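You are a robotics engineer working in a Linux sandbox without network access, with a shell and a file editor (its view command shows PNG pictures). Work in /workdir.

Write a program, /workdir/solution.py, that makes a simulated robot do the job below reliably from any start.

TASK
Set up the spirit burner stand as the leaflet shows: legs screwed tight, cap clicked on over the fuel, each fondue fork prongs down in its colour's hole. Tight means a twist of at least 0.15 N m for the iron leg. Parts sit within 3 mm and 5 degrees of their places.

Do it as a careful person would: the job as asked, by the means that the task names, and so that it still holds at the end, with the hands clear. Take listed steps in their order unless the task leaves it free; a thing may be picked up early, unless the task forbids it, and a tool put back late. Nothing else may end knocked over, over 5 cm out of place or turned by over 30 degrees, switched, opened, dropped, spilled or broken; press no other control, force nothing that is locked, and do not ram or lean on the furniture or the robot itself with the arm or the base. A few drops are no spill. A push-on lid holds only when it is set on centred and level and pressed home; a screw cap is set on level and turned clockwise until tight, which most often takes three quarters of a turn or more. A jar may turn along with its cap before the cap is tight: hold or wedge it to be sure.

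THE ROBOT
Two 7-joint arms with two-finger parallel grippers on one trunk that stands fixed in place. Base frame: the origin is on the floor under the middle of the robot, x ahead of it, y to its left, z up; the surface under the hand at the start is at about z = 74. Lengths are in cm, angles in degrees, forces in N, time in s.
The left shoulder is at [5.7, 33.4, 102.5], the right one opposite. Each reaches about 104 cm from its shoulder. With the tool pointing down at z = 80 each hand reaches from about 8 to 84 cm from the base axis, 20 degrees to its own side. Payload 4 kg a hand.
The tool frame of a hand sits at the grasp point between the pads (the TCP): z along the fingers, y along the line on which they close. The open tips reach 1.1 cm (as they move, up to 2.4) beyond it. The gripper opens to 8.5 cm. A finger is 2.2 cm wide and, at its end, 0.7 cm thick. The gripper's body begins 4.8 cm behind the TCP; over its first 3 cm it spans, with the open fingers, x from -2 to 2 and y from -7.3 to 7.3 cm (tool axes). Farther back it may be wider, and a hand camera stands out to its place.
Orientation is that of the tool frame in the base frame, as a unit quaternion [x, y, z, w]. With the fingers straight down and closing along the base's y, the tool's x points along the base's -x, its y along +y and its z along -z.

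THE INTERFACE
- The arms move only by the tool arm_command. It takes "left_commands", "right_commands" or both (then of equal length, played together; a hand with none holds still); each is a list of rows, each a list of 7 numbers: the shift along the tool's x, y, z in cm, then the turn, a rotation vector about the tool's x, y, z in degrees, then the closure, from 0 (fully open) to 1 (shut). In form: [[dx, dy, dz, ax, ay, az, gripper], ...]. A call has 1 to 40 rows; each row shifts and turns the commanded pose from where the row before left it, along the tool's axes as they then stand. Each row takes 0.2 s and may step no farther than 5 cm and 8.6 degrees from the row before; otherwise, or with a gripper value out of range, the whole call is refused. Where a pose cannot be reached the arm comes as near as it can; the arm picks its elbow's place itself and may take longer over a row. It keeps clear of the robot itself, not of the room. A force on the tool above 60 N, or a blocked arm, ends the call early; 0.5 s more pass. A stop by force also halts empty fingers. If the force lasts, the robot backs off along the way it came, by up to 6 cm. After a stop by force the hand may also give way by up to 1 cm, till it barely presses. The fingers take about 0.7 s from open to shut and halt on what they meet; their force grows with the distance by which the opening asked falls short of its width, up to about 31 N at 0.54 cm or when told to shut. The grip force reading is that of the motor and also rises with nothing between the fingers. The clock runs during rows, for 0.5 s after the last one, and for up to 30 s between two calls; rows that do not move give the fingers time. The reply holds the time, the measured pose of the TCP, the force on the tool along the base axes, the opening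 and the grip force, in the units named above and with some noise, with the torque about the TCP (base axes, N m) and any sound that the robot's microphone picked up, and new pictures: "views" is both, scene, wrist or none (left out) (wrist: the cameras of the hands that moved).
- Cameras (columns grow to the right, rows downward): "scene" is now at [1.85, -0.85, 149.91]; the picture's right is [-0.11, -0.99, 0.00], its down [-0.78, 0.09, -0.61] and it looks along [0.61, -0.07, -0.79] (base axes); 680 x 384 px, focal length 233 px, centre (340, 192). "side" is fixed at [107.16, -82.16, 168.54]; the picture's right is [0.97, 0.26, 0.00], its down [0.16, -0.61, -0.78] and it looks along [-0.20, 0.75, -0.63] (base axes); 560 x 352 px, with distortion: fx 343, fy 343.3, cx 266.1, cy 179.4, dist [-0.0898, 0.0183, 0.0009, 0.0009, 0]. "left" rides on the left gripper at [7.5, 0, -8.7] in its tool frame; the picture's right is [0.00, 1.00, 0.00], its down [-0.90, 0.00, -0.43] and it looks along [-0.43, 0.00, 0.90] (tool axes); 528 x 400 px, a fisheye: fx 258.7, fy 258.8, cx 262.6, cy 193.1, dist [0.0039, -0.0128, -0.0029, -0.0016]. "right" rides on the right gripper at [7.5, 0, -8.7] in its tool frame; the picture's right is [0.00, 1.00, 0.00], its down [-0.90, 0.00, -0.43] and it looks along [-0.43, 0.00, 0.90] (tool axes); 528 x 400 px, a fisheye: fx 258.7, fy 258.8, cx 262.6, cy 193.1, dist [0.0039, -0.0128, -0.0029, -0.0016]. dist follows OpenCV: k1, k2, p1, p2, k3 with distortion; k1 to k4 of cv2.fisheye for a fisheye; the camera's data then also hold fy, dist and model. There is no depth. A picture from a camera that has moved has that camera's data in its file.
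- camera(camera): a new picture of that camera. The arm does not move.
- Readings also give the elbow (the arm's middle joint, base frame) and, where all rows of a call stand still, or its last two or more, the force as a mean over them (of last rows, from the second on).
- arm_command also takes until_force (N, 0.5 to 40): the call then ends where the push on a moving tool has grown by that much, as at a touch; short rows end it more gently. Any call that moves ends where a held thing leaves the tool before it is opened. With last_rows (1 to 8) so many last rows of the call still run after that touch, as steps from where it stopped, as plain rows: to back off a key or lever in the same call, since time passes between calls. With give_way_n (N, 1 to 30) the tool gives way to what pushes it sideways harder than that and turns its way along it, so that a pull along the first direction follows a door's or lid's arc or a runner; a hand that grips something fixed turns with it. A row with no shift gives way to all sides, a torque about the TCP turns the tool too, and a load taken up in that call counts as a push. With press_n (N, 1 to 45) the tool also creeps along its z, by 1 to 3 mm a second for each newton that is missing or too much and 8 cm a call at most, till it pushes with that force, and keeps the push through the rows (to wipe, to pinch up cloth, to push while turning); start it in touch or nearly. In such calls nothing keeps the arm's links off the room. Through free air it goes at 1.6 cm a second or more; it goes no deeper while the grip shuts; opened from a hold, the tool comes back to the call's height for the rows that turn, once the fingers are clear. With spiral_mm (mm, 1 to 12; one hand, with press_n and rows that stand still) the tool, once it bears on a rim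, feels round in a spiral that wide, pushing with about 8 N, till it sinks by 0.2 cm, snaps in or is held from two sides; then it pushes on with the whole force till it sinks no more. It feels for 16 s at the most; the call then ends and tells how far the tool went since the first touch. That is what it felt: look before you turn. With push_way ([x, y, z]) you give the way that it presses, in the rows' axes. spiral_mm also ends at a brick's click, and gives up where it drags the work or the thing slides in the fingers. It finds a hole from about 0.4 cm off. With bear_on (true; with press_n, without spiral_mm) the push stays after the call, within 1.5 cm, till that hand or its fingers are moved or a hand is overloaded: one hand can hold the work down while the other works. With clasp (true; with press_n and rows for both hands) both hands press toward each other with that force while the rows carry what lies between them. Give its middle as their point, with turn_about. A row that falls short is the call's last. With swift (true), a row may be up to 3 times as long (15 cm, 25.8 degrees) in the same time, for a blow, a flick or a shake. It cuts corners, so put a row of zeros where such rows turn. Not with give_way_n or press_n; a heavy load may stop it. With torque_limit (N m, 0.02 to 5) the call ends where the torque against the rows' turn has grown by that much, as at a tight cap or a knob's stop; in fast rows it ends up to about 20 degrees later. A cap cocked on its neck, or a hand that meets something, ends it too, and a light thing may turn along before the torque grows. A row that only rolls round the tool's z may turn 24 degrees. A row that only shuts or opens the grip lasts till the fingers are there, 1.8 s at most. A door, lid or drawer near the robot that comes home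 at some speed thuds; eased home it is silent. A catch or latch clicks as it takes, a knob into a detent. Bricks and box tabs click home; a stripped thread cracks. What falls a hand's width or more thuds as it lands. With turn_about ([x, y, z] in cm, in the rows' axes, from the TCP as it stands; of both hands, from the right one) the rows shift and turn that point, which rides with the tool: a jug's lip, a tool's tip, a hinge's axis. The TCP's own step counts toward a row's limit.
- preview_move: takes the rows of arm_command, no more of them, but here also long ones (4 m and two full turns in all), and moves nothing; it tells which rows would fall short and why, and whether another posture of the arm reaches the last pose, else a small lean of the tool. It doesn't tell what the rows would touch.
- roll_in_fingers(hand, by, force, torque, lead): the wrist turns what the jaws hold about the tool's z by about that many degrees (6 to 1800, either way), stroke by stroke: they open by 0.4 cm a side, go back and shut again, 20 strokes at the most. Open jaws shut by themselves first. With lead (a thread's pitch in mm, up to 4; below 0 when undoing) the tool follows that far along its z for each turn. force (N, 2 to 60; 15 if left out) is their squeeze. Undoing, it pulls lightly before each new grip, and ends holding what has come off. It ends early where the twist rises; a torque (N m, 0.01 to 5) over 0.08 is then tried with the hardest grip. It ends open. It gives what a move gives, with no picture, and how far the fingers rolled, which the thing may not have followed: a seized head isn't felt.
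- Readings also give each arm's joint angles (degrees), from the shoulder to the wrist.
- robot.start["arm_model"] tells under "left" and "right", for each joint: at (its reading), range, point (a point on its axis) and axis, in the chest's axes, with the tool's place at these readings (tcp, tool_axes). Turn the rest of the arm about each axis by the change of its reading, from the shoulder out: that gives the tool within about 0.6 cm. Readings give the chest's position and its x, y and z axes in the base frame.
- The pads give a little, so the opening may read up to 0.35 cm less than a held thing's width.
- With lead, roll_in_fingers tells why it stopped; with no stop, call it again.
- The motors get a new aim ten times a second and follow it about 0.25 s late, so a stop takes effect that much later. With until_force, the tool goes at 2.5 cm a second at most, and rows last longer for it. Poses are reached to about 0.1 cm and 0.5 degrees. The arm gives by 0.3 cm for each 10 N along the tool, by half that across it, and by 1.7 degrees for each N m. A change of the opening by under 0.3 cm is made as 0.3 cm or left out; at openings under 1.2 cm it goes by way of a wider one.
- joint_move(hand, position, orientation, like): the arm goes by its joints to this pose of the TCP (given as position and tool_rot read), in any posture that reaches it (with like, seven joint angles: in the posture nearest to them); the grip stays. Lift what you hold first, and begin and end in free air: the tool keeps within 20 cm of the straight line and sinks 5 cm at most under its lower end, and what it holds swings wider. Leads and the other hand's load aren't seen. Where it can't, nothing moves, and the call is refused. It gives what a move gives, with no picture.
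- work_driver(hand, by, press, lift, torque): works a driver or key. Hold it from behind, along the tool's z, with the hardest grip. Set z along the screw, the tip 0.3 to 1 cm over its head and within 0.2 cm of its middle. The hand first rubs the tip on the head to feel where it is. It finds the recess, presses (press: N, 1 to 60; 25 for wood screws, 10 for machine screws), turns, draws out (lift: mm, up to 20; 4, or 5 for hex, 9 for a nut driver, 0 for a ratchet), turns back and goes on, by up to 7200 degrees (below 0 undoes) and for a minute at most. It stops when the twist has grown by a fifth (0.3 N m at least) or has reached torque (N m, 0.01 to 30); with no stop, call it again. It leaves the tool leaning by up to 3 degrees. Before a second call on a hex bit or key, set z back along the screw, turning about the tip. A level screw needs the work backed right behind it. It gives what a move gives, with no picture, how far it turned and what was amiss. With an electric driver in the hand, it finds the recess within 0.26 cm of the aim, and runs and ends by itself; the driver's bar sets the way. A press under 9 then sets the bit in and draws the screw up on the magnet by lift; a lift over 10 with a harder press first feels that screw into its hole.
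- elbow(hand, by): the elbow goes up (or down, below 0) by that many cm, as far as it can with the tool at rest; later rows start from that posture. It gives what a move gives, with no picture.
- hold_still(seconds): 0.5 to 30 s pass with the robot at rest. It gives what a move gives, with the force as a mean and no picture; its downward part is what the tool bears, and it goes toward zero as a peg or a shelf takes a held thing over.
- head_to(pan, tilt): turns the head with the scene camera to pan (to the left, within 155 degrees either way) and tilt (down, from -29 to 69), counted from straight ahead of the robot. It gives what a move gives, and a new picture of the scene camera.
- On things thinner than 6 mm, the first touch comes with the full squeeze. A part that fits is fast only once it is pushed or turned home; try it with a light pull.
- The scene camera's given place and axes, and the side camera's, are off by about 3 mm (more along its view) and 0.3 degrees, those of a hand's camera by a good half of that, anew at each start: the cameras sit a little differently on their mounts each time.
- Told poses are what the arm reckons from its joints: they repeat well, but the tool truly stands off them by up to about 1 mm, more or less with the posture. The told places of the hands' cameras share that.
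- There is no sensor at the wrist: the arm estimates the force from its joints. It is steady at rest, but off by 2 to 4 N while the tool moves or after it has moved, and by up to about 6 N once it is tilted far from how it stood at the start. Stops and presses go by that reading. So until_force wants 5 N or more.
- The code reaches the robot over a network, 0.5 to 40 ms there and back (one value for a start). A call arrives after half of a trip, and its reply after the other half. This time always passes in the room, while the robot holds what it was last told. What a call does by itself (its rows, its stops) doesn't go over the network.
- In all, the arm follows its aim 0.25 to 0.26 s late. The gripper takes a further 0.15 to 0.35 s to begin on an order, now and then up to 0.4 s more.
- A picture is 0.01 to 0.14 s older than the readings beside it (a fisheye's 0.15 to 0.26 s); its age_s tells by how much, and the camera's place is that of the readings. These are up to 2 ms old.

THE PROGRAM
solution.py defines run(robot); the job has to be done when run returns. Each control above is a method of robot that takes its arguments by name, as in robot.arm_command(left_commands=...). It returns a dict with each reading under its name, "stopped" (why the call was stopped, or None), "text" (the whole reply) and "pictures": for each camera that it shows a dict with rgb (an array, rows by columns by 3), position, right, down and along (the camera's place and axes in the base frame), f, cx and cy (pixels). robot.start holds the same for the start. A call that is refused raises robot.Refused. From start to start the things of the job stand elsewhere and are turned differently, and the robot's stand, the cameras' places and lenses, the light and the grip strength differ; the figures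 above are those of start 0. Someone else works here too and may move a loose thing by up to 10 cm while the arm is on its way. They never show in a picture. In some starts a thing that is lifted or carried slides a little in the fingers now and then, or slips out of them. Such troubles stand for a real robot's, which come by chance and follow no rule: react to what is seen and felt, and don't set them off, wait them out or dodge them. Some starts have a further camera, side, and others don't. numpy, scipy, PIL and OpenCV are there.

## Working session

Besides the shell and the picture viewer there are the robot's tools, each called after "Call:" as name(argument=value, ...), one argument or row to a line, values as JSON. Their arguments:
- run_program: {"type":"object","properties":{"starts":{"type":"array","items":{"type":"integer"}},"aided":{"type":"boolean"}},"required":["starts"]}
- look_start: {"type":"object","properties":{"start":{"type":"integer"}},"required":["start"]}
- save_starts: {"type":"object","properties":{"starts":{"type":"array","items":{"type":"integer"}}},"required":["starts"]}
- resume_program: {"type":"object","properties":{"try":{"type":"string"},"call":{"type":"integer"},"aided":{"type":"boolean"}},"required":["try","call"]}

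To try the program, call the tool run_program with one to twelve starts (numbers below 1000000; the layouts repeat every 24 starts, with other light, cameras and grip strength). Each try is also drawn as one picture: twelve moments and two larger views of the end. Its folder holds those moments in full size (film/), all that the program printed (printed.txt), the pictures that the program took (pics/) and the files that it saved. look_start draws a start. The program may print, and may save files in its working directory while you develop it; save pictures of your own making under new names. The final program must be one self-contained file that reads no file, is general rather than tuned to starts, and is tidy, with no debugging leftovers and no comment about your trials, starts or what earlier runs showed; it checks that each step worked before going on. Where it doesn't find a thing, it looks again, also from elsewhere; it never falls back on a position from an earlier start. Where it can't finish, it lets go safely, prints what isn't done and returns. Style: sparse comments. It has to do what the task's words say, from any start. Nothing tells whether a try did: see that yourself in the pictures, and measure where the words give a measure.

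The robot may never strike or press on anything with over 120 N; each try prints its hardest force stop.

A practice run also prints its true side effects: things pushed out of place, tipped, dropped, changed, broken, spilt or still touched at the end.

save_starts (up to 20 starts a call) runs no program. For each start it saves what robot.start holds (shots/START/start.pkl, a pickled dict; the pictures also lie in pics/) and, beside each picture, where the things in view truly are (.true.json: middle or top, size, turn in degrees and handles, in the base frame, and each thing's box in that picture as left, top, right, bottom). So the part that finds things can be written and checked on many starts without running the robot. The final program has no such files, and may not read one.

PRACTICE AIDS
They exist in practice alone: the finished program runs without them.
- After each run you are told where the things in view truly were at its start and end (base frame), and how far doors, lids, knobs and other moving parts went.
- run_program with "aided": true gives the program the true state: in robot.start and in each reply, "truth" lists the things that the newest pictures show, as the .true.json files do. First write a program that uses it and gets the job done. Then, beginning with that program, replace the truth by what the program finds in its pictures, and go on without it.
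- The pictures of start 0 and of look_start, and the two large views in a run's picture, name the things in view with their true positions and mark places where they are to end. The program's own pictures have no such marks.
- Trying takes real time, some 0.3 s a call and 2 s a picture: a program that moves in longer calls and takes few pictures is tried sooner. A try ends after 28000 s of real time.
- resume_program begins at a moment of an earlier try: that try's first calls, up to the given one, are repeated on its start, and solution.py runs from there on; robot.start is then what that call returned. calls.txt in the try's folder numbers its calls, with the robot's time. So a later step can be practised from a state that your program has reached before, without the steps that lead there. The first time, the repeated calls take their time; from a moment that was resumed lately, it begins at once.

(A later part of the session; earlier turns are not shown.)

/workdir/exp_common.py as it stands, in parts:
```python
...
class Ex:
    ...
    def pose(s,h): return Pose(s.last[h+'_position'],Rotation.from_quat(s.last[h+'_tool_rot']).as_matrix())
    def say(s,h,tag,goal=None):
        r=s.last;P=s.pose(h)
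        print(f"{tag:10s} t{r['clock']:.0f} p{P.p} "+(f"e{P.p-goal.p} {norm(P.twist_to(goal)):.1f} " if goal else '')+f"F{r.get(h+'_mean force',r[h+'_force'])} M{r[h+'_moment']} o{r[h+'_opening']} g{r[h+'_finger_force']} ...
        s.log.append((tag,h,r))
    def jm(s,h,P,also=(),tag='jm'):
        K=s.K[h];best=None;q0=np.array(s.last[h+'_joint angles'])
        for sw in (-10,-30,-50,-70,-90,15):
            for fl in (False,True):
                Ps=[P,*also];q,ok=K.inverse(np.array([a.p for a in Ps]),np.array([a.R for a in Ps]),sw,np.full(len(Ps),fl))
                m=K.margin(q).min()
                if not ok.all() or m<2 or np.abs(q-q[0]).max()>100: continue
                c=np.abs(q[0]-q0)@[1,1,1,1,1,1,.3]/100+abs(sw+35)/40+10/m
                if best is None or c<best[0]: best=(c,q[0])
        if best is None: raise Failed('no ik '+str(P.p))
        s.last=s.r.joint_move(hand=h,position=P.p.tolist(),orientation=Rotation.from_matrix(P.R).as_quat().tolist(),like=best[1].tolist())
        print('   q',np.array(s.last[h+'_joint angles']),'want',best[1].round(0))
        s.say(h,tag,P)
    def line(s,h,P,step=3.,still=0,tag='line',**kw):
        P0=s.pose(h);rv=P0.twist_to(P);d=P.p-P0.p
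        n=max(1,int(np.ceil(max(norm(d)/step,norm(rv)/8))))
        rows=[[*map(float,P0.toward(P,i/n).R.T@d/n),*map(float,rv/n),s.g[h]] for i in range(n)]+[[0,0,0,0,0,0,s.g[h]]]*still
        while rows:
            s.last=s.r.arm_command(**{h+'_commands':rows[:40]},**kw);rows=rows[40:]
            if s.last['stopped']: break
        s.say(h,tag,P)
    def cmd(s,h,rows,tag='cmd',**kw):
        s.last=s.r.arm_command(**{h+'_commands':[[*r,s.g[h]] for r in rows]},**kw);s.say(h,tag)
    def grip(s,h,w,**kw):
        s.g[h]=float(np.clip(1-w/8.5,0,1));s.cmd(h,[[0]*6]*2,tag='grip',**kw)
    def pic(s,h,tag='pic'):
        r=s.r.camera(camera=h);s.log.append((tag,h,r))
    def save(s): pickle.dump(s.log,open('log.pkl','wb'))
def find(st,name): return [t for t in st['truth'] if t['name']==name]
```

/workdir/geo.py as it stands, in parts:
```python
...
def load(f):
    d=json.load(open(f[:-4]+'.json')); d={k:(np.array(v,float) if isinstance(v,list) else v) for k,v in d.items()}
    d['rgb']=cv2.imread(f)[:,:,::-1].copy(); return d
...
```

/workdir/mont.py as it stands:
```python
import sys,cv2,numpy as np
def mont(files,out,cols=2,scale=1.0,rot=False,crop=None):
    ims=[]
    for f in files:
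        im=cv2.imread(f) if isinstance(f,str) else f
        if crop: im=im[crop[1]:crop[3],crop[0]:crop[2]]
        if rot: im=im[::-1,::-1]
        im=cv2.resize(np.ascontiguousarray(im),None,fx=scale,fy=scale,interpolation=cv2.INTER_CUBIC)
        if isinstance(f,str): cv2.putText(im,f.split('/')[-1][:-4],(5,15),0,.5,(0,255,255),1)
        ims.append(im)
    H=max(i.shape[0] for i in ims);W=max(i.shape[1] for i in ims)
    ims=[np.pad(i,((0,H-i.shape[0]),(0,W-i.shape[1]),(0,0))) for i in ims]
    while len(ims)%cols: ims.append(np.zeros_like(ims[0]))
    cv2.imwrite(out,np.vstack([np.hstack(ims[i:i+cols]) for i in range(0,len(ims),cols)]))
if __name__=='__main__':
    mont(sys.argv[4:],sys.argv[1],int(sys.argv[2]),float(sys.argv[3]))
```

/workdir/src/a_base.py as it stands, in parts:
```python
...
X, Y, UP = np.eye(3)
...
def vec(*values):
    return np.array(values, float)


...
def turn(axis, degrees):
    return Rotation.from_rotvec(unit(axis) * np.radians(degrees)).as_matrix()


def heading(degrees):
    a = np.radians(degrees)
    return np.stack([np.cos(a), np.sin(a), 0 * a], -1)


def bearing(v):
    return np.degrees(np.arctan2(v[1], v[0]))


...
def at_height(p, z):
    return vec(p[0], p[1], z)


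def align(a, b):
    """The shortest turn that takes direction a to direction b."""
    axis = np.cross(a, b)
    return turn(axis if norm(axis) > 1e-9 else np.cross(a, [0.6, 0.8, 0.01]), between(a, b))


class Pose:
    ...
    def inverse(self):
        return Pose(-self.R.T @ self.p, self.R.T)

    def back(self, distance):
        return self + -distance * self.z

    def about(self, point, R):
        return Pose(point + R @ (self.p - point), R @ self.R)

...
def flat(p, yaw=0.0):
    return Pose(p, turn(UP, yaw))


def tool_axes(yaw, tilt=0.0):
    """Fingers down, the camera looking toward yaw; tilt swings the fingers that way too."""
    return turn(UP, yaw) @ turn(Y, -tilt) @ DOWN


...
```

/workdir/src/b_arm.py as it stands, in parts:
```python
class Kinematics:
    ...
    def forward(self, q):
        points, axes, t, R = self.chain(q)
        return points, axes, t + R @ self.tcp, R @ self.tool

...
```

```bash
cd /workdir; d=$(ls -d runs/* | tail -1); echo $d; cut -c1-330 $d/printed.txt | head -64
```

```text
runs/009_start15
   q [-45.   12.4 -30.2 103.4   6.5  65.9 132.5] want [-44.  12. -30. 103.   7.  66. 132.]
jm         t2 p[39.96 45.05 99.96] e[-0.04  0.05 -0.04] 0.3 F[1.6, -0.3, 0.1] M[-0.05, 0.08, -0.06] o8.51 g0.1  
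grip       t4 p[ 43.83 -13.87 107.54] F[0.0, 0.2, 0.25] M[-0.08, 0.03, 0.03] o0.0 g22.6  
   q [-27.2  46.1 -30.3  70.3  22.7  69.3 156.8] want [-27.  46. -30.  70.  23.  69. 157.]
jm         t7 p[ 62.01 -44.92  90.1 ] e[0.01 0.08 0.1 ] 0.3 F[-1.2, 1.1, -1.7] M[-0.05, -0.09, 0.01] o0.0 g23.4  
line       t8 p[ 62.   -45.07  79.46] e[ 0.   -0.07 -0.04] 0.3 F[-1.6, -1.2, 0.7] M[0.16, -0.22, -0.13] o0.0 g23.5  
table      t11 p[ 62.   -45.02  76.42] e[ 0.   -0.02  1.42] 0.3 F[0.0, 0.3, 1.3] M[0.11, 0.1, 0.1] o0.0 g23.0 stopped in row 12 (right hand): the force on the tool changed by as much as was asked; the commanded pose now lies on the row's line, as far along as the tool got 
line       t13 p[ 62.   -45.12  89.9 ] e[ 0.   -0.12 -0.1 ] 0.4 F[-1.4, 1.3, -0.7] M[-0.09, -0.23, 0.01] o0.0 g23.2  
   q [ 24.5  47.2 -29.7  68.1  22.8  70.3 106.2] want [ 24.  47. -30.  68.  23.  70. 106.]
jm         t17 p[51.21  3.4  89.96] e[-0.02  0.03 -0.04] 0.1 F[-0.3, -0.9, -0.5] M[0.25, -0.12, -0.03] o0.0 g23.7  
line       t18 p[51.26  3.35 79.48] e[ 0.03 -0.02 -0.02] 0.0 F[-2.0, -1.2, -0.9] M[0.2, -0.22, -0.11] o0.0 g23.5  
board      t20 p[51.18  3.31 78.43] e[-0.05 -0.06  3.43] 0.0 F[-2.0, -1.0, 1.5] M[0.08, -0.16, 0.13] o0.0 g23.5 stopped in row 6 (right hand): the force on the tool changed by as much as was asked; the commanded pose now lies on the row's line, as far along as the tool got 
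line       t21 p[51.24  3.39 89.97] e[ 0.01  0.02 -0.03] 0.1 F[-1.9, 0.1, 0.2] M[0.09, -0.24, 0.0] o0.0 g23.5  
grip       t23 p[51.24  3.41 90.  ] F[-1.96, 0.16, 0.49] M[0.14, -0.28, -0.02] o7.04 g0.1  
   q [  8.6  56.3 -29.4  52.4  24.8  76.4 127.8] want [  8.  56. -30.  52.  25.  76. 128.]
jm         t25 p[ 66.11 -11.52  88.03] e[0.01 0.08 0.03] 0.1 F[-1.0, -0.2, 1.4] M[0.06, -0.14, 0.04] o7.04 g0.0  
line       t27 p[ 66.08 -11.66  76.56] e[-0.02 -0.06 -0.04] 0.0 F[-0.6, 0.8, 1.9] M[-0.04, -0.03, 0.1] o7.04 g0.1  
line       t27 p[ 66.06 -11.58  76.62] e[-0.04  0.02  0.02] 0.1 F[-0.6, 0.4, 1.6] M[-0.07, -0.11, 0.04] o7.04 g0.1  
grip       t29 p[ 66.08 -11.58  76.66] F[-0.67, 0.42, 1.86] M[-0.06, -0.12, -0.02] o4.95 g31.4  
line       t31 p[ 66.14 -11.58  87.99] e[ 0.04  0.02 -0.01] 0.3 F[-1.1, 1.84, 0.9] M[-0.39, -0.12, -0.13] o4.95 g31.9  
   q [ 29.   43.8 -29.8  79.2  22.9  62.9  87.8] want [ 29.  44. -30.  79.  23.  63.  88.]
jm         t34 p[44.15  5.65 88.04] e[0.   0.02 0.04] 0.1 F[-1.2, -0.1, 1.2] M[0.14, -0.11, -0.03] o4.95 g31.8  
line       t35 p[44.1   5.65 81.38] e[-0.05  0.02 -0.02] 0.1 F[-1.8, 0.3, -0.3] M[-0.1, -0.34, -0.09] o4.95 g30.9  
line       t36 p[44.2   5.65 81.36] e[ 0.05  0.02 -0.04] 0.6 F[-0.7, 0.6, -1.9] M[0.03, -0.13, -0.05] o4.95 g31.7  
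touch      t38 p[44.17  5.66 79.25] e[0.02 0.03 2.35] 0.3 F[-1.2, 0.6, 2.4] M[-0.15, -0.2, 0.17] o4.95 g31.9 stopped in row 9 (right hand): the force on the tool changed by as much as was asked; the commanded pose now lies on the row's line, as far along as the tool got 
spiral     t53 p[43.76  5.58 78.85] F[-0.06, 1.15, 8.24] M[0.22, -0.11, 0.04] o4.88 g29.4 stopped in row 5 (right hand): it sank and bears again, or is held from two sides; the commanded pose is now the measured one ['the right tool went since the first touch: [-0.38, -0.1, -0.34]']
grip       t55 p[43.71  5.38 78.76] F[-0.24, 0.51, 0.55] M[0.08, -0.09, 0.05] o6.49 g0.2  
line       t56 p[44.14  5.7  85.98] e[-0.01  0.07 -0.02] 0.3 F[-0.78, -3.33, 0.56] M[0.54, -0.25, -0.07] o6.49 g0.0  
grip       t58 p[44.15  5.7  85.98] F[-0.86, -3.39, 0.01] M[0.48, -0.11, -0.03] o6.07 g0.0  
   q [ -9.1  55.5 -29.9  55.8  33.1  64.8 141. ] want [ -9.  55. -30.  56.  33.  65. 141.]
jm         t61 p[ 74.91 -32.18  88.02] e[0.01 0.02 0.02] 0.1 F[-2.6, 0.1, 0.5] M[0.07, -0.29, 0.01] o6.07 g0.1  
line       t62 p[ 74.85 -32.18  77.79] e[-0.05  0.02 -0.01] 0.1 F[-1.5, -1.1, 0.9] M[0.22, -0.12, 0.03] o6.07 g0.1  
line       t63 p[ 74.97 -32.19  77.81] e[0.07 0.01 0.01] 0.1 F[-1.6, -1.5, 0.5] M[0.35, -0.24, 0.03] o6.07 g0.0  
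grip       t65 p[ 74.97 -32.18  77.81] F[-1.4, -1.56, 0.77] M[0.35, -0.25, 0.02] o4.07 g31.7  
line       t67 p[ 74.88 -32.26  88.  ] e[-0.02 -0.06  0.  ] 0.4 F[-0.4, -1.2, 0.26] M[0.28, 0.04, -0.02] o4.07 g32.0  
   q [ 35.3  42.8 -29.4  82.6  35.7  63.   74.6] want [ 35.  43. -30.  83.  36.  63.  74.]
jm         t71 p[44.16  5.68 88.  ] e[0.01 0.05 0.  ] 0.2 F[1.5, -0.6, 1.5] M[0.26, 0.22, -0.1] o4.07 g31.7  
line       t72 p[44.14  5.64 82.87] e[-0.01  0.01 -0.03] 0.5 F[-0.8, -2.4, 1.7] M[0.55, -0.12, -0.01] o4.07 g31.9  
line       t72 p[44.13  5.63 82.88] e[-0.02 -0.   -0.02] 0.4 F[-0.7, -1.5, 1.0] M[0.3, -0.06, 0.03] o4.07 g31.9  
touch      t74 p[44.21  5.62 82.19] e[ 0.06 -0.01  3.79] 0.3 F[0.3, -1.1, 3.1] M[0.33, 0.08, 0.0] o4.07 g32.0 stopped in row 4 (right hand): the force on the tool changed by as much as was asked; the commanded pose now lies on the row's line, as far along as the tool got 
spiral     t80 p[44.14  5.44 80.83] F[-1.81, -0.81, 7.56] M[0.2, -0.06, 0.07] o4.07 g31.5 stopped in row 5 (right hand): it sank and bears again, or is held from two sides; the commanded pose is now the measured one ['the right tool went since the first touch: [-0.11, -0.21, -1.36]']
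grip       t81 p[44.14  5.43 80.82] F[-1.33, -0.31, 2.06] M[0.13, -0.06, -0.05] o5.63 g0.0  
line       t82 p[44.15  5.63 86.  ] e[ 0. -0.  0.] 0.3 F[-0.15, -0.94, -0.08] M[0.24, 0.01, -0.13] o5.63 g0.0  
grip       t84 p[44.15  5.63 86.01] F[-0.13, -0.89, -0.35] M[0.24, 0.0, -0.13] o7.77 g0.1  
   q [-28.6  36.9 -31.3  93.3  22.2  56.1 150. ] want [-28.  37. -30.  93.  21.  56. 151.]
jm         t88 p[ 53.37 -40.34  88.08] e[-0.03  0.06  0.08] 0.2 F[-1.3, 0.4, 0.8] M[0.09, -0.02, 0.01] o7.77 g0.1  
line       t90 p[ 53.41 -40.34  76.12] e[ 0.01  0.06 -0.08] 0.1 F[-1.6, -0.8, 0.5] M[0.22, -0.25, 0.03] o7.77 g0.1  
line       t91 p[ 53.41 -40.45  76.23] e[ 0.01 -0.05  0.03] 0.5 F[-0.8, -1.3, 0.7] M[0.2, 0.0, 0.06] o7.77 g0.1  
grip       t92 p[ 53.42 -40.46  76.25] F[-1.14, -1.02, 0.9] M[0.2, -0.11, -0.06] o5.63 g31.6  
line       t94 p[ 53.42 -40.36  88.03] e[0.02 0.04 0.03] 0.4 F[-1.19, -2.93, -1.53] M[0.42, -0.11, -0.05] o5.63 g31.2  
   q [ 28.8  43.8 -29.9  79.2  22.6  62.7  88. ] want [ 29.  44. -30.  79.  23.  63.  88.]
jm         t98 p[44.12  5.7  88.02] e[-0.03  0.07  0.02] 0.3 F[0.0, -0.4, -2.5] M[0.11, -0.14, -0.05] o5.63 g31.7  
line       t99 p[44.17  5.61 83.01] e[ 0.02 -0.02  0.01] 0.3 F[-0.8, 1.5, 0.4] M[-0.22, -0.01, -0.05] o5.63 g31.8  
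line       t100 p[44.18  5.62 83.03] e[ 0.03 -0.01  0.03] 0.3 F[-1.0, 1.4, -0.3] M[-0.21, -0.09, -0.06] o5.63 g31.5  
touch      t103 p[44.18  5.56 80.63] e[ 0.03 -0.07  2.13] 0.3 F[-0.7, 0.1, 0.9] M[-0.03, 0.05, 0.14] o5.63 g31.6 stopped in row 11 (right hand): the force on the tool changed by as much as was asked; the commanded pose now lies on the row's line, as far along as the tool got 
press10    t104 p[44.21  5.58 80.61] F[-1.81, -1.47, 8.06] M[-0.17, 0.23, 0.16] o5.63 g31.5  
press20    t106 p[44.3   5.63 80.52] F[-1.8, -2.67, 17.45] M[-0.47, 0.35, 0.24] o5.63 g31.7  
press30    t107 p[44.03  5.61 79.25] F[-5.32, -4.86, 20.84] M[-0.13, 0.13, 0.09] o5.61 g31.0  ['heard: snap']
press40    t109 p[44.09  5.59 78.6 ] F[-8.62, -9.53, 33.96] M[-0.13, 0.33, 0.13] o5.57 g31.2  
grip       t111 p[44.1   5.54 78.62] F[-0.52, -0.22, 0.53] M[-0.03, -0.16, -0.03] o7.28 g0.1  
line       t112 p[44.22  5.65 83.78] e[ 0.07  0.02 -2.22] 0.3 F[0.13, 0.46, -0.36] M[-0.03, 0.07, 0.01] o7.28 g0.1  
line       t115 p[39.82  8.16 84.02] e[0.   0.03 0.02] 0.2 F[1.35, -0.19, 2.24] M[0.28, 0.42, -0.07] o7.28 g0.1  
```

```bash
cd /workdir; cat > lp.py <<'E'
import pickle,sys,glob,cv2,numpy as np
from mont import mont
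def last(): return sorted(glob.glob('runs/*'))[-1]
def pics(d):
    L=pickle.load(open(d+'/log.pkl','rb'));out=[]
    for i,(tag,h,r) in enumerate(L):
        for c,p in (r.get('pictures') or {}).items():
            im=p['rgb'][:,:,::-1].copy();cv2.putText(im,f'{i} {tag}',(180,20),0,.6,(0,0,255),2);out.append(im)
    return out
if __name__=='__main__':
    P=pics(last());print(len(P))
    sel=[int(a) for a in sys.argv[1:]] or range(len(P))
    mont([P[i] for i in sel],'v/a.png',3,1)
E
python3 lp.py 1 2 3 4 5 7 8 9 16
```

```text
18
```

View /workdir/v/a.png

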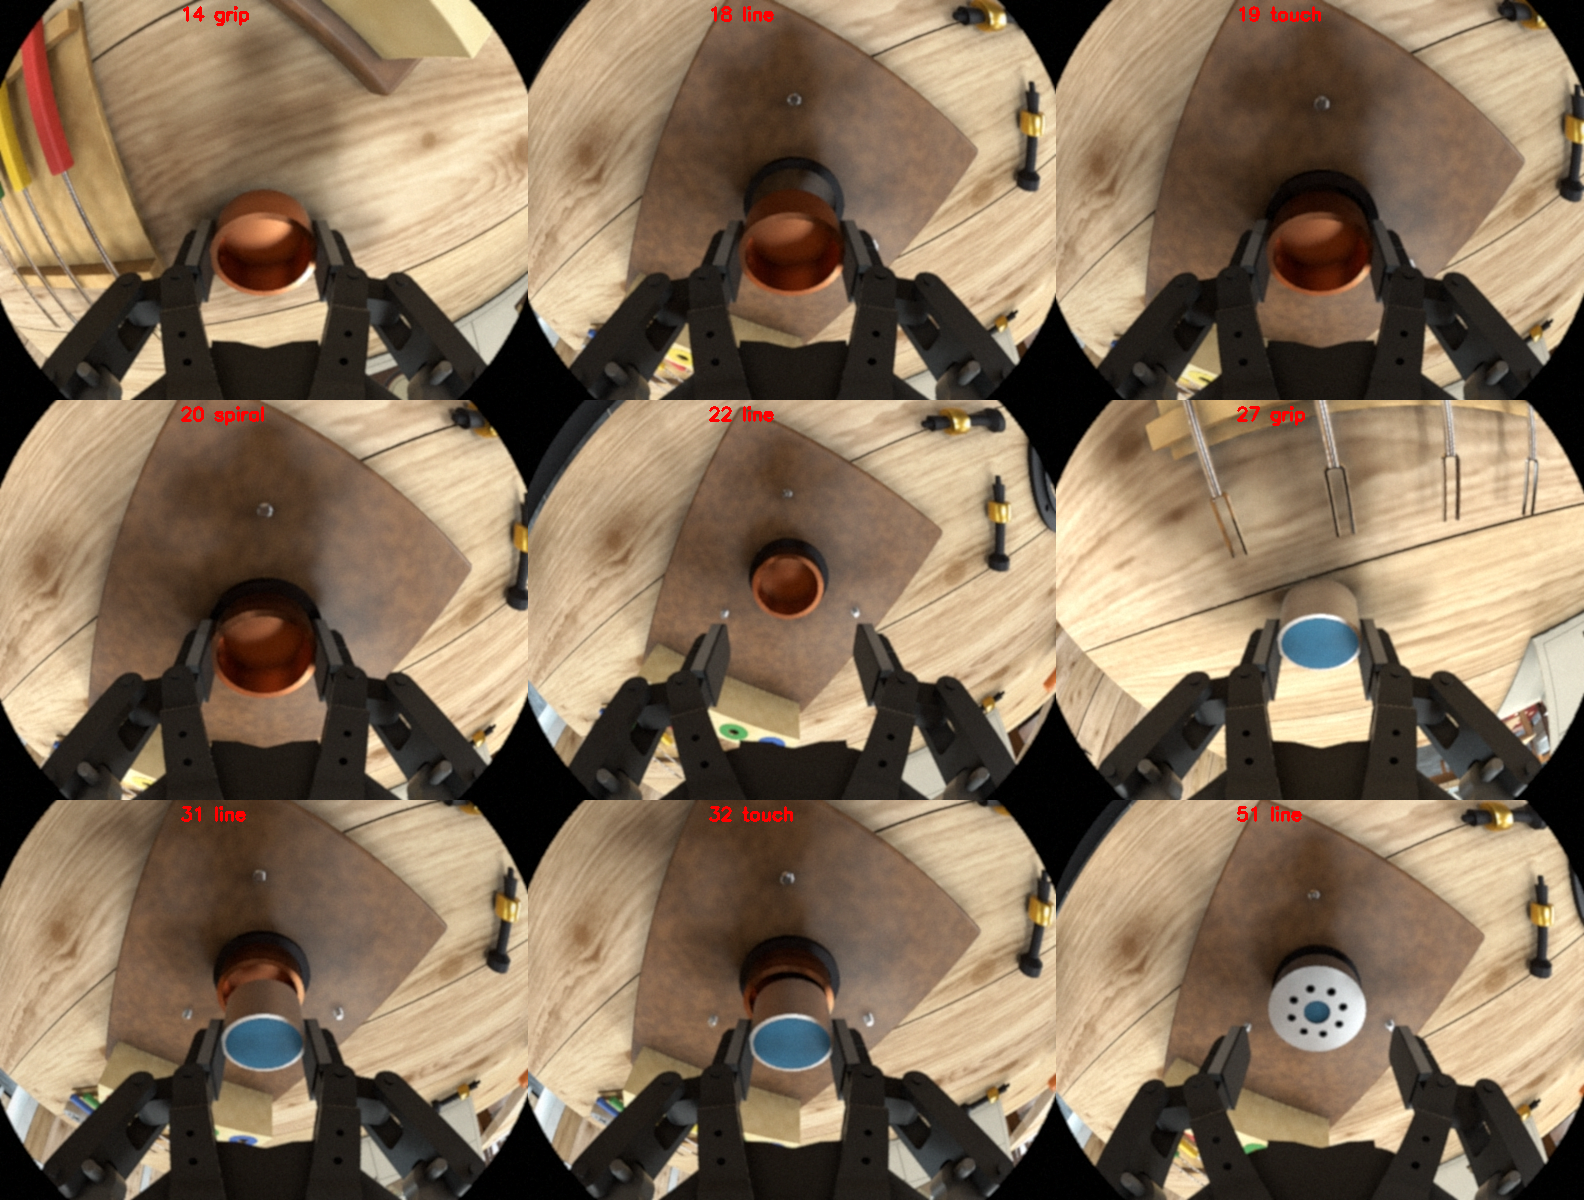

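```bash
cd /workdir; sed -i "s/r\['stopped'\] or ''/(r['stopped'] or '').split(':',1)[-1].split('; the comm')[0]/; /print('   q'/d" exp_common.py; cat > exp1.py <<'E'
def run(robot):
    e=Ex(robot)
    try: main(e,robot)
    finally: e.save()
def main(e,robot):
    st=robot.start
    b=find(st,'fondue board')[0];B=flat(at_height(b['centre'],74),b['yaw'])
    e.jm('right',Pose([40,-45,100],tool_axes(-60)))
    h='left'
    L=find(st,'iron leg')[2];a=heading(L['yaw']);col=np.array(L['centre'])+a*1.5
    R=tool_axes(L['yaw']+180,40);P=Pose(col,R).back(1.8)
    e.grip(h,5)
    e.jm(h,P.back(10));e.line(h,P);e.line(h,P);e.grip(h,0,views='wrist')
    held=e.pose(h).inverse()@Pose(col-a*6.2,align(UP,a))
    e.line(h,P+10*UP,still=3)
    foot=vec(50,26,74)
    G=Pose(foot)@held.inverse();G=G.about(foot,turn(UP,-20-bearing(G.z)))
    print(G.z,G.R[:,0])
    e.jm(h,G+8*UP);e.line(h,G+1*UP);e.line(h,G+1*UP,views='wrist');e.line(h,G-0 if 0 else G+-1*UP,step=.3,until_force=5,tag='touch')
    e.grip(h,6);e.line(h,G.back(8),views='wrist',still=2)
    R=tool_axes(30);P=Pose(foot+7.5*UP,R)
    e.jm(h,P+9*UP);e.pic(h);e.line(h,P);e.line(h,P);e.grip(h,0);e.grip(h,5);P=Pose(P.p,tool_axes(120));e.line(h,P);e.line(h,P);e.grip(h,0,views='wrist')
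    e.line(h,P+8*UP)
    s=B@(vec(-3.5,0,2)+6.5*heading(90));P=Pose(s+7.5*UP,tool_axes(290))
    e.jm(h,P+6*UP);e.line(h,P+2*UP);e.line(h,P+2*UP,views='wrist');e.line(h,P+-1*UP,step=.3,until_force=5,tag='touch',views='wrist')
    e.cmd(h,[[0]*6]*5,press_n=6,spiral_mm=3,tag='spiral',views='wrist')
    for i in range(6):
        e.cmd(h,[[0,0,0,0,0,15]]*3,press_n=5,torque_limit=.3,tag='turn')
    for i in range(3):
        e.last=robot.roll_in_fingers(hand=h,by=360,force=25,torque=.22,lead=1.0);e.g[h]=1-e.last[h+'_opening']/8.5;e.say(h,'roll');print({k:v for k,v in e.last.items() if not k.startswith(('left','right','chest','head','truth','text','pictures','clock','stopped'))})
        e.pic(h)
E
cat src/a_base.py src/b_arm.py exp_common.py exp1.py > solution.py
```

```text
(no output)
```

Call:
run_program(
  starts=[15],
  aided=true,
)

```text
start 15: the program crashed; ended at 4 s after 2 calls; force stops 0; side effects: none; picture: runs/010_start15/film.png
truly, at the start (base frame, cm): fondue board middle [45.9, 2.6, 77.5], turned -60.0 degrees; burner cup middle [66.1, -11.6, 75.2], turned -178.0 degrees; fuel tin middle [74.9, -32.2, 75.4], turned -68.0 degrees; pot ring middle [48.4, 41.8, 74.7], turned 84.0 degrees; small caquelon middle [77.1, 43.2, 77.4], turned -70.0 degrees; red dipping fork middle [60.6, -19.5, 76.1], turned -98.0 degrees; yellow dipping fork middle [59.9, -23.6, 76.1], turned -98.0 degrees; green dipping fork middle [59.3, -27.8, 76.1], turned -98.0 degrees; blue dipping fork middle [58.7, -32.0, 76.1], turned -98.0 degrees; iron leg middle [79.1, 21.6, 75.3], turned 84.0 degrees; iron leg middle [38.8, 25.7, 75.3], turned -100.0 degrees; iron leg middle [49.1, 26.2, 75.3], turned 164.0 degrees; burner cap middle [53.4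, -40.4, 75.1], turned 176.0 degrees; fork rest middle [57.7, -25.4, 75.0], turned -98.0 degrees
truly, at the end (base frame, cm): fondue board middle [45.9, 2.6, 77.5], turned -60.0 degrees; burner cup middle [66.1, -11.6, 75.2], turned -178.0 degrees; fuel tin middle [74.9, -32.2, 75.4], turned -68.0 degrees; pot ring middle [48.4, 41.8, 74.7], turned 84.0 degrees; small caquelon middle [77.1, 43.2, 77.4], turned -70.0 degrees; red dipping fork middle [60.6, -19.5, 76.1], turned -98.0 degrees; yellow dipping fork middle [59.9, -23.6, 76.1], turned -98.0 degrees; green dipping fork middle [59.3, -27.8, 76.1], turned -98.0 degrees; blue dipping fork middle [58.7, -32.0, 76.1], turned -98.0 degrees; iron leg middle [79.1, 21.6, 75.3], turned 84.0 degrees; iron leg middle [38.8, 25.7, 75.3], turned -100.0 degrees; iron leg middle [49.1, 26.2, 75.3], turned 164.0 degrees; burner cap middle [53.4, -40.4, 75.1], turned 176.0 degrees; fork rest middle [57.7, -25.4, 75.0], turned -98.0 degrees
jm         t3 p[ 39.97 -45.06  99.97] e[-0.03 -0.06 -0.03] 0.2 F[-0.8, -1.0, 0.2] M[0.26, -0.13, -0.01] o8.51 g0.2  
grip       t4 p[ 41.47  19.85 108.54] F[0.12, 0.0, 0.09] M[-0.05, 0.02, 0.0] o5.04 g0.1  
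Traceback (most recent call last):
  File "solution.py", line 217, in run
    try: main(e,robot)
         ~~~~^^^^^^^^^
  File "solution.py", line 227, in main
    e.jm(h,P.back(10));e.line(h,P);e.line(h,P);e.grip(h,0,views='wrist')
    ~~~~^^^^^^^^^^^^^^
  File "solution.py", line 196, in jm
    if best is None: raise Failed('no ik '+str(P.p))
                     ^^^^^^^^^^^^^^^^^^^^^^^^^^^^^^^
<run_path>.Failed: no ik [40.37 28.7  84.34]
```

```bash
cd /workdir; d=$(ls -d runs/* | tail -1); echo $d; cut -c1-330 $d/printed.txt | grep -v "^line\|^jm" | head -16; python3 lp.py
```

```text
runs/010_start15
grip       t4 p[ 41.47  19.85 108.54] F[0.12, 0.0, 0.09] M[-0.05, 0.02, 0.0] o5.04 g0.1  
Traceback (most recent call last):
  File "solution.py", line 217, in run
    try: main(e,robot)
         ~~~~^^^^^^^^^
  File "solution.py", line 227, in main
    e.jm(h,P.back(10));e.line(h,P);e.line(h,P);e.grip(h,0,views='wrist')
    ~~~~^^^^^^^^^^^^^^
  File "solution.py", line 196, in jm
    if best is None: raise Failed('no ik '+str(P.p))
                     ^^^^^^^^^^^^^^^^^^^^^^^^^^^^^^^
<run_path>.Failed: no ik [40.37 28.7  84.34]
0Traceback (most recent call last):
  File "/workdir/lp.py", line 13, in <module>
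    mont([P[i] for i in sel],'v/a.png',3,1)
    ~~~~^^^^^^^^^^^^^^^^^^^^^^^^^^^^^^^^^^^
  File "/workdir/mont.py", line 11, in mont
    H=max(i.shape[0] for i in ims);W=max(i.shape[1] for i in ims)
ValueError: max() iterable argument is empty
```

View /workdir/v/a.png

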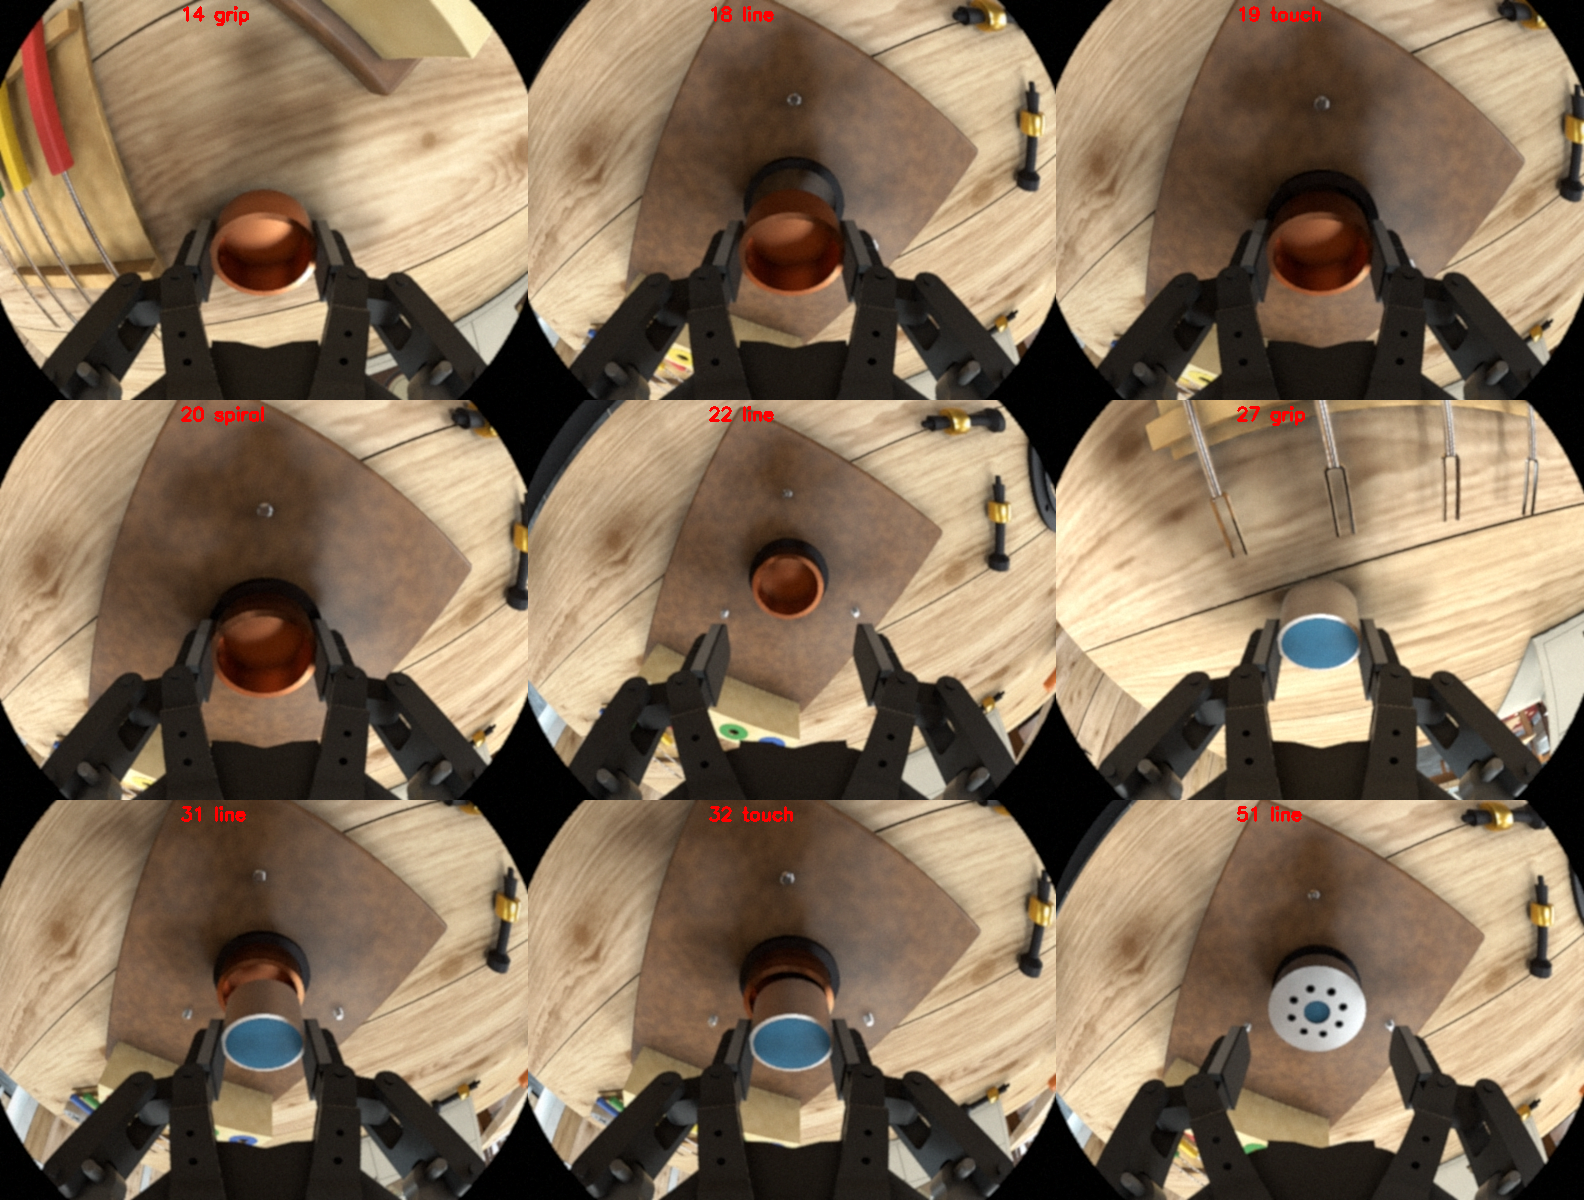

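```bash
cd /workdir; sed -i "s/find(st,'iron leg')\[2\]/find(st,'iron leg')[1]/; s/foot=vec(50,26,74)/foot=vec(64,24,74)/; s/turn(UP,-20-bearing/turn(UP,0-bearing/" exp1.py; cat src/a_base.py src/b_arm.py exp_common.py exp1.py > solution.py
```

```text
(no output)
```

Call:
run_program(
  starts=[15],
  aided=true,
)

```text
start 15: the program crashed; ended at 17 s after 8 calls; force stops 0; side effects: fs leg1 is still touched; picture: runs/011_start15/film.png
truly, at the start (base frame, cm): fondue board middle [45.9, 2.6, 77.5], turned -60.0 degrees; burner cup middle [66.1, -11.6, 75.2], turned -178.0 degrees; fuel tin middle [74.9, -32.2, 75.4], turned -68.0 degrees; pot ring middle [48.4, 41.8, 74.7], turned 84.0 degrees; small caquelon middle [77.1, 43.2, 77.4], turned -70.0 degrees; red dipping fork middle [60.6, -19.5, 76.1], turned -98.0 degrees; yellow dipping fork middle [59.9, -23.6, 76.1], turned -98.0 degrees; green dipping fork middle [59.3, -27.8, 76.1], turned -98.0 degrees; blue dipping fork middle [58.7, -32.0, 76.1], turned -98.0 degrees; iron leg middle [79.1, 21.6, 75.3], turned 84.0 degrees; iron leg middle [38.8, 25.7, 75.3], turned -100.0 degrees; iron leg middle [49.1, 26.2, 75.3], turned 164.0 degrees; burner cap middle [53.4, -40.4, 75.1], turned 176.0 degrees; fork rest middle [57.7, -25.4, 75.0], turned -98.0 degrees
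truly, at the end (base frame, cm): fondue board middle [45.9, 2.6, 77.5], turned -60.0 degrees; burner cup middle [66.1, -11.6, 75.2], turned -178.0 degrees; fuel tin middle [74.9, -32.2, 75.4], turned -68.0 degrees; pot ring middle [48.4, 41.8, 74.7], turned 84.0 degrees; small caquelon middle [77.1, 43.2, 77.4], turned -70.0 degrees; red dipping fork middle [60.6, -19.5, 76.1], turned -98.0 degrees; yellow dipping fork middle [59.9, -23.6, 76.1], turned -98.0 degrees; green dipping fork middle [59.3, -27.8, 76.1], turned -98.0 degrees; blue dipping fork middle [58.7, -32.0, 76.1], turned -98.0 degrees; iron leg middle [79.1, 21.6, 75.3], turned 84.0 degrees; iron leg middle [38.8, 25.8, 85.3], turned -25.0 degrees; iron leg middle [49.1, 26.2, 75.3], turned 164.0 degrees; burner cap middle [53.4, -40.4, 75.1], turned 176.0 degrees; fork rest middle [57.7, -25.4, 75.0], turned -98.0 degrees
jm         t3 p[ 39.97 -45.06  99.97] e[-0.03 -0.06 -0.03] 0.2 F[-0.8, -1.0, 0.2] M[0.26, -0.13, -0.01] o8.51 g0.2  
grip       t4 p[ 41.47  19.85 108.54] F[0.12, 0.0, 0.09] M[-0.05, 0.02, 0.0] o5.04 g0.1  
jm         t11 p[37.25 16.73 84.3 ] e[ 0.03 -0.02 -0.04] 0.2 F[0.6, 1.1, 1.9] M[-0.29, 0.0, 0.25] o5.04 g0.1  
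line       t13 p[38.21 23.15 76.68] e[-0.13  0.07  0.  ] 0.3 F[-0.1, 0.8, 2.5] M[-0.29, -0.03, -0.03] o5.04 g0.1  
line       t13 p[38.41 23.03 76.7 ] e[ 0.07 -0.05  0.02] 0.4 F[-0.2, 1.3, 2.1] M[-0.44, -0.06, -0.03] o5.04 g0.0  
grip       t15 p[38.4  23.02 76.7 ] F[-0.48, 1.15, 2.15] M[-0.41, -0.1, -0.02] o2.6 g31.9  
line       t17 p[38.34 23.15 86.68] e[0.   0.07 0.  ] 0.2 F[0.98, 1.62, -0.21] M[-0.32, -0.01, 0.21] o2.6 g32.2  
[ 0.77 -0.   -0.64] [0.64 0.   0.77]
Traceback (most recent call last):
  File "solution.py", line 217, in run
    try: main(e,robot)
         ~~~~^^^^^^^^^
  File "solution.py", line 233, in main
    e.jm(h,G+8*UP);e.line(h,G+1*UP);e.line(h,G+1*UP,views='wrist');e.line(h,G-0 if 0 else G+-1*UP,step=.3,until_force=5,tag='touch')
    ~~~~^^^^^^^^^^
  File "solution.py", line 197, in jm
    s.last=s.r.joint_move(hand=h,position=P.p.tolist(),orientation=Rotation.from_matrix(P.R).as_quat().tolist(),like=best[1].tolist())
           ~~~~~~~~~~~~~~^^^^^^^^^^^^^^^^^^^^^^^^^^^^^^^^^^^^^^^^^^^^^^^^^^^^^^^^^^^^^^^^^^^^^^^^^^^^^^^^^^^^^^^^^^^^^^^^^^^^^^^^^^^^^
Refused: it found no way there; nothing moved
```

```bash
cd /workdir; d=$(ls -d runs/* | tail -1); echo $d; cut -c1-330 $d/printed.txt | grep -v "^line\|^jm" | head -14; python3 lp.py
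```

```text
runs/011_start15
grip       t4 p[ 41.47  19.85 108.54] F[0.12, 0.0, 0.09] M[-0.05, 0.02, 0.0] o5.04 g0.1  
grip       t15 p[38.4  23.02 76.7 ] F[-0.48, 1.15, 2.15] M[-0.41, -0.1, -0.02] o2.6 g31.9  
[ 0.77 -0.   -0.64] [0.64 0.   0.77]
Traceback (most recent call last):
  File "solution.py", line 217, in run
    try: main(e,robot)
         ~~~~^^^^^^^^^
  File "solution.py", line 233, in main
    e.jm(h,G+8*UP);e.line(h,G+1*UP);e.line(h,G+1*UP,views='wrist');e.line(h,G-0 if 0 else G+-1*UP,step=.3,until_force=5,tag='touch')
    ~~~~^^^^^^^^^^
1
```

```bash
cd /workdir; python3 - <<'E'
s=open('exp_common.py').read()
old=s[s.index("        s.last=s.r.joint_move"):s.index("        s.say(h,tag,P)\n    def line")]
new='''        q1=best[1];n=int(np.ceil((np.abs(q1-q0)*[1,1,1,1,1,1,.3]).max()/50))
        path=q0+(q1-q0)*np.linspace(0,1,41)[:,None]
        print('   low',K.forward(path)[2][:,2].min().round(1),n,q0,q1.round(0))
        for i in range(1,n+1):
            q=q0+(q1-q0)*i/n;_,_,p,R=K.forward(q[None]);W=P if i==n else Pose(p[0],R[0])
            s.last=s.r.joint_move(hand=h,position=W.p.tolist(),orientation=Rotation.from_matrix(W.R).as_quat().tolist(),like=q.tolist())
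'''
open('exp_common.py','w').write(s.replace(old,new))
s=open('exp1.py').read()
s=s.replace("P+10*UP,still=3","P+22*UP,still=3").replace("e.jm(h,G+8*UP)","e.jm(h,G+18*UP)").replace("e.line(h,G.back(8),views='wrist',still=2)","e.line(h,G.back(8),views='wrist',still=2);e.line(h,G.back(8)+12*UP)").replace("e.jm(h,P+9*UP);","e.jm(h,P+16*UP);e.line(h,P+7*UP,still=2);")
open('exp1.py','w').write(s)
E
cat src/a_base.py src/b_arm.py exp_common.py exp1.py > solution.py
```

```text
(no output)
```

Call:
run_program(
  starts=[15],
  aided=true,
)

```text
start 15: the program ran to its end; ended at 193 s after 46 calls; force stops 0; side effects: none; picture: runs/012_start15/film.png
truly, at the start (base frame, cm): fondue board middle [45.9, 2.6, 77.5], turned -60.0 degrees; burner cup middle [66.1, -11.6, 75.2], turned -178.0 degrees; fuel tin middle [74.9, -32.2, 75.4], turned -68.0 degrees; pot ring middle [48.4, 41.8, 74.7], turned 84.0 degrees; small caquelon middle [77.1, 43.2, 77.4], turned -70.0 degrees; red dipping fork middle [60.6, -19.5, 76.1], turned -98.0 degrees; yellow dipping fork middle [59.9, -23.6, 76.1], turned -98.0 degrees; green dipping fork middle [59.3, -27.8, 76.1], turned -98.0 degrees; blue dipping fork middle [58.7, -32.0, 76.1], turned -98.0 degrees; iron leg middle [79.1, 21.6, 75.3], turned 84.0 degrees; iron leg middle [38.8, 25.7, 75.3], turned -100.0 degrees; iron leg middle [49.1, 26.2, 75.3], turned 164.0 degrees; burner cap middle [53.4, -40.4, 75.1], turned 176.0 degrees; fork rest middle [57.7, -25.4, 75.0], turned -98.0 degrees
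truly, at the end (base frame, cm): fondue board middle [45.8, 2.6, 77.5], turned -59.0 degrees; burner cup middle [66.1, -11.6, 75.2], turned -178.0 degrees; fuel tin middle [74.9, -32.2, 75.4], turned -68.0 degrees; pot ring middle [48.4, 41.8, 74.7], turned 84.0 degrees; small caquelon middle [77.1, 43.2, 77.4], turned -70.0 degrees; red dipping fork middle [60.6, -19.5, 76.1], turned -98.0 degrees; yellow dipping fork middle [59.9, -23.6, 76.1], turned -98.0 degrees; green dipping fork middle [59.3, -27.8, 76.1], turned -98.0 degrees; blue dipping fork middle [58.7, -32.0, 76.1], turned -98.0 degrees; iron leg middle [79.1, 21.6, 75.3], turned 84.0 degrees; iron leg middle [49.4, 9.1, 80.7], turned 78.0 degrees; iron leg middle [49.1, 26.2, 75.3], turned 164.0 degrees; burner cap middle [53.4, -40.4, 75.1], turned 176.0 degrees; fork rest middle [57.7, -25.4, 75.0], turned -98.0 degrees; leaflet middle [93.9, 4.5, 87.3], turned -90.0 degrees
1.1, 0.8] M[0.14, 0.03, 0.09] o6.01 g0.2  
grip       t55 p[64.06 23.99 81.47] F[-0.24, -1.28, 1.0] M[0.12, 0.02, 0.1] o2.55 g32.1  
grip       t56 p[64.06 24.   81.47] F[-0.27, -1.32, 1.05] M[0.14, 0.02, 0.11] o4.99 g0.0  
line       t59 p[64.01 23.95 81.46] e[ 0.01 -0.05 -0.04] 0.4 F[0.2, 0.3, 0.1] M[-0.11, 0.04, 0.09] o4.99 g0.1  
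line       t60 p[63.94 24.05 81.5 ] e[-0.06  0.05  0.  ] 0.4 F[-0.1, 0.3, 0.2] M[-0.1, -0.06, 0.0] o4.99 g0.0  
grip       t62 p[64.04 24.04 81.52] F[0.09, -0.48, 0.12] M[0.09, -0.01, 0.01] o2.55 g31.4  
line       t63 p[63.99 24.08 89.41] e[-0.01  0.08 -0.09] 0.3 F[-0.5, 0.4, -2.5] M[-0.18, 0.01, 0.06] o2.55 g31.8  
   low 89.1 2 [ 5.1 45.1 -6.7 67.4  4.8 67.8 48.4] [  11.   38.  -30.   88.   21.   60. -156.]
jm         t74 p[49.81  8.85 89.51] e[ 0.03 -0.03  0.01] 0.2 F[0.6, -0.3, -1.3] M[-0.06, 0.24, 0.21] o2.55 g31.4  
line       t75 p[49.77  8.81 85.48] e[-0.01 -0.07 -0.02] 0.2 F[0.6, -0.8, -0.7] M[0.0, 0.05, 0.14] o2.55 g31.7  
line       t76 p[49.73  9.   85.54] e[-0.05  0.12  0.04] 0.4 F[0.8, -1.0, -1.4] M[0.04, 0.04, 0.06] o2.55 g31.9  
touch      t78 p[49.84  8.92 84.32] e[0.06 0.04 1.82] 0.4 F[0.4, 0.0, 0.8] M[0.0, 0.09, 0.09] o2.55 g32.2  the force on the tool changed by as much as was asked 
spiral     t84 p[49.4   9.04 83.9 ] F[1.76, 0.63, 4.75] M[0.02, 0.34, 0.05] o2.55 g32.2  it sank and bears again, or is held from two sides ['the left tool went since the first touch: [-0.4, 0.12, -0.4]']
turn       t86 p[49.35  9.04 83.88] F[-4.3, 1.2, 2.3] M[0.02, -0.05, 0.09] o2.55 g32.3  
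turn       t88 p[49.33  9.08 83.89] F[-3.2, 2.4, 2.7] M[0.06, 0.25, 0.12] o2.55 g32.2  
turn       t90 p[49.32  9.12 83.87] F[-3.3, 2.3, 3.4] M[0.19, 0.21, 0.07] o2.55 g31.9  
turn       t91 p[49.37  9.14 83.87] F[-4.2, 3.4, 3.8] M[0.19, -0.1, 0.2] o2.55 g31.8  
turn       t93 p[49.42  9.14 83.86] F[-3.6, 3.0, 3.5] M[-0.04, -0.25, 0.12] o2.55 g31.7  
turn       t94 p[49.45  9.11 83.84] F[-2.5, 2.0, 3.9] M[-0.07, 0.3, 0.0] o2.55 g31.7  
roll       t127 p[49.31  9.06 83.75] F[-0.02, -0.07, 0.26] M[0.02, 0.12, 0.07] o3.87 g0.1  ['fingers rolled: 360.0', 'strokes: 3']
{'fingers rolled': 360.0, 'strokes': 3}
roll       t160 p[49.39  9.06 83.67] F[0.71, 1.43, 0.15] M[-0.37, 0.09, 0.01] o3.87 g0.0  ['fingers rolled: 360.0', 'strokes: 3']
{'fingers rolled': 360.0, 'strokes': 3}
roll       t193 p[49.42  9.07 83.64] F[0.91, -0.35, 1.07] M[-0.03, 0.02, 0.04] o3.87 g0.0  ['fingers rolled: 360.0', 'strokes: 3']
{'fingers rolled': 360.0, 'strokes': 3}
```

```bash
cd /workdir; d=$(ls -d runs/* | tail -1); echo $d; cut -c1-330 $d/printed.txt | grep -v "^line\|^jm" | head -20; python3 lp.py
```

```text
runs/012_start15
   low 100.0 1 [ -0.4  19.7 -38.9  81.8  12.3  82.8 141.6] [-44.  12. -30. 103.   7.  66. 132.]
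grip       t4 p[ 41.47  19.85 108.54] F[0.12, 0.0, 0.09] M[-0.05, 0.02, 0.0] o5.04 g0.1  
   low 84.3 2 [-27.4  19.4 -65.8  87.7  17.8  84.4 141.1] [ 33.  46. -30. 104.  46.  78.  11.]
grip       t16 p[38.37 23.05 76.68] F[0.96, 2.02, 2.01] M[-0.52, 0.02, 0.18] o2.6 g32.2  
[ 0.76  0.   -0.65] [0.65 0.01 0.76]
   low 98.1 2 [ 22.3  26.  -32.2 103.9  40.1  87.9  30.5] [  -8.   21.  -30.  119.  109.   23. -116.]
touch      t32 p[62.66 24.   81.41] e[ 0.04 -0.03  1.03] 0.4 F[-0.7, 0.1, 1.6] M[-0.01, 0.27, 0.4] o2.6 g32.0  the force on the tool changed by as much as was asked 
grip       t33 p[62.66 24.   81.41] F[-0.86, 0.07, 1.86] M[-0.02, 0.32, 0.41] o6.01 g0.1  
   low 97.2 2 [ -17.1   17.5  -42.5  128.8  114.5   28.4 -124.2] [ -4.  45. -30.  58.  21.  82. 129.]
grip       t55 p[64.06 23.99 81.47] F[-0.24, -1.28, 1.0] M[0.12, 0.02, 0.1] o2.55 g32.1  
grip       t56 p[64.06 24.   81.47] F[-0.27, -1.32, 1.05] M[0.14, 0.02, 0.11] o4.99 g0.0  
grip       t62 p[64.04 24.04 81.52] F[0.09, -0.48, 0.12] M[0.09, -0.01, 0.01] o2.55 g31.4  
   low 89.1 2 [ 5.1 45.1 -6.7 67.4  4.8 67.8 48.4] [  11.   38.  -30.   88.   21.   60. -156.]
touch      t78 p[49.84  8.92 84.32] e[0.06 0.04 1.82] 0.4 F[0.4, 0.0, 0.8] M[0.0, 0.09, 0.09] o2.55 g32.2  the force on the tool changed by as much as was asked 
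spiral     t84 p[49.4   9.04 83.9 ] F[1.76, 0.63, 4.75] M[0.02, 0.34, 0.05] o2.55 g32.2  it sank and bears again, or is held from two sides ['the left tool went since the first touch: [-0.4, 0.12, -0.4]']
turn       t86 p[49.35  9.04 83.88] F[-4.3, 1.2, 2.3] M[0.02, -0.05, 0.09] o2.55 g32.3  
turn       t88 p[49.33  9.08 83.89] F[-3.2, 2.4, 2.7] M[0.06, 0.25, 0.12] o2.55 g32.2  
turn       t90 p[49.32  9.12 83.87] F[-3.3, 2.3, 3.4] M[0.19, 0.21, 0.07] o2.55 g31.9  
turn       t91 p[49.37  9.14 83.87] F[-4.2, 3.4, 3.8] M[0.19, -0.1, 0.2] o2.55 g31.8  
turn       t93 p[49.42  9.14 83.86] F[-3.6, 3.0, 3.5] M[-0.04, -0.25, 0.12] o2.55 g31.7  
11
```

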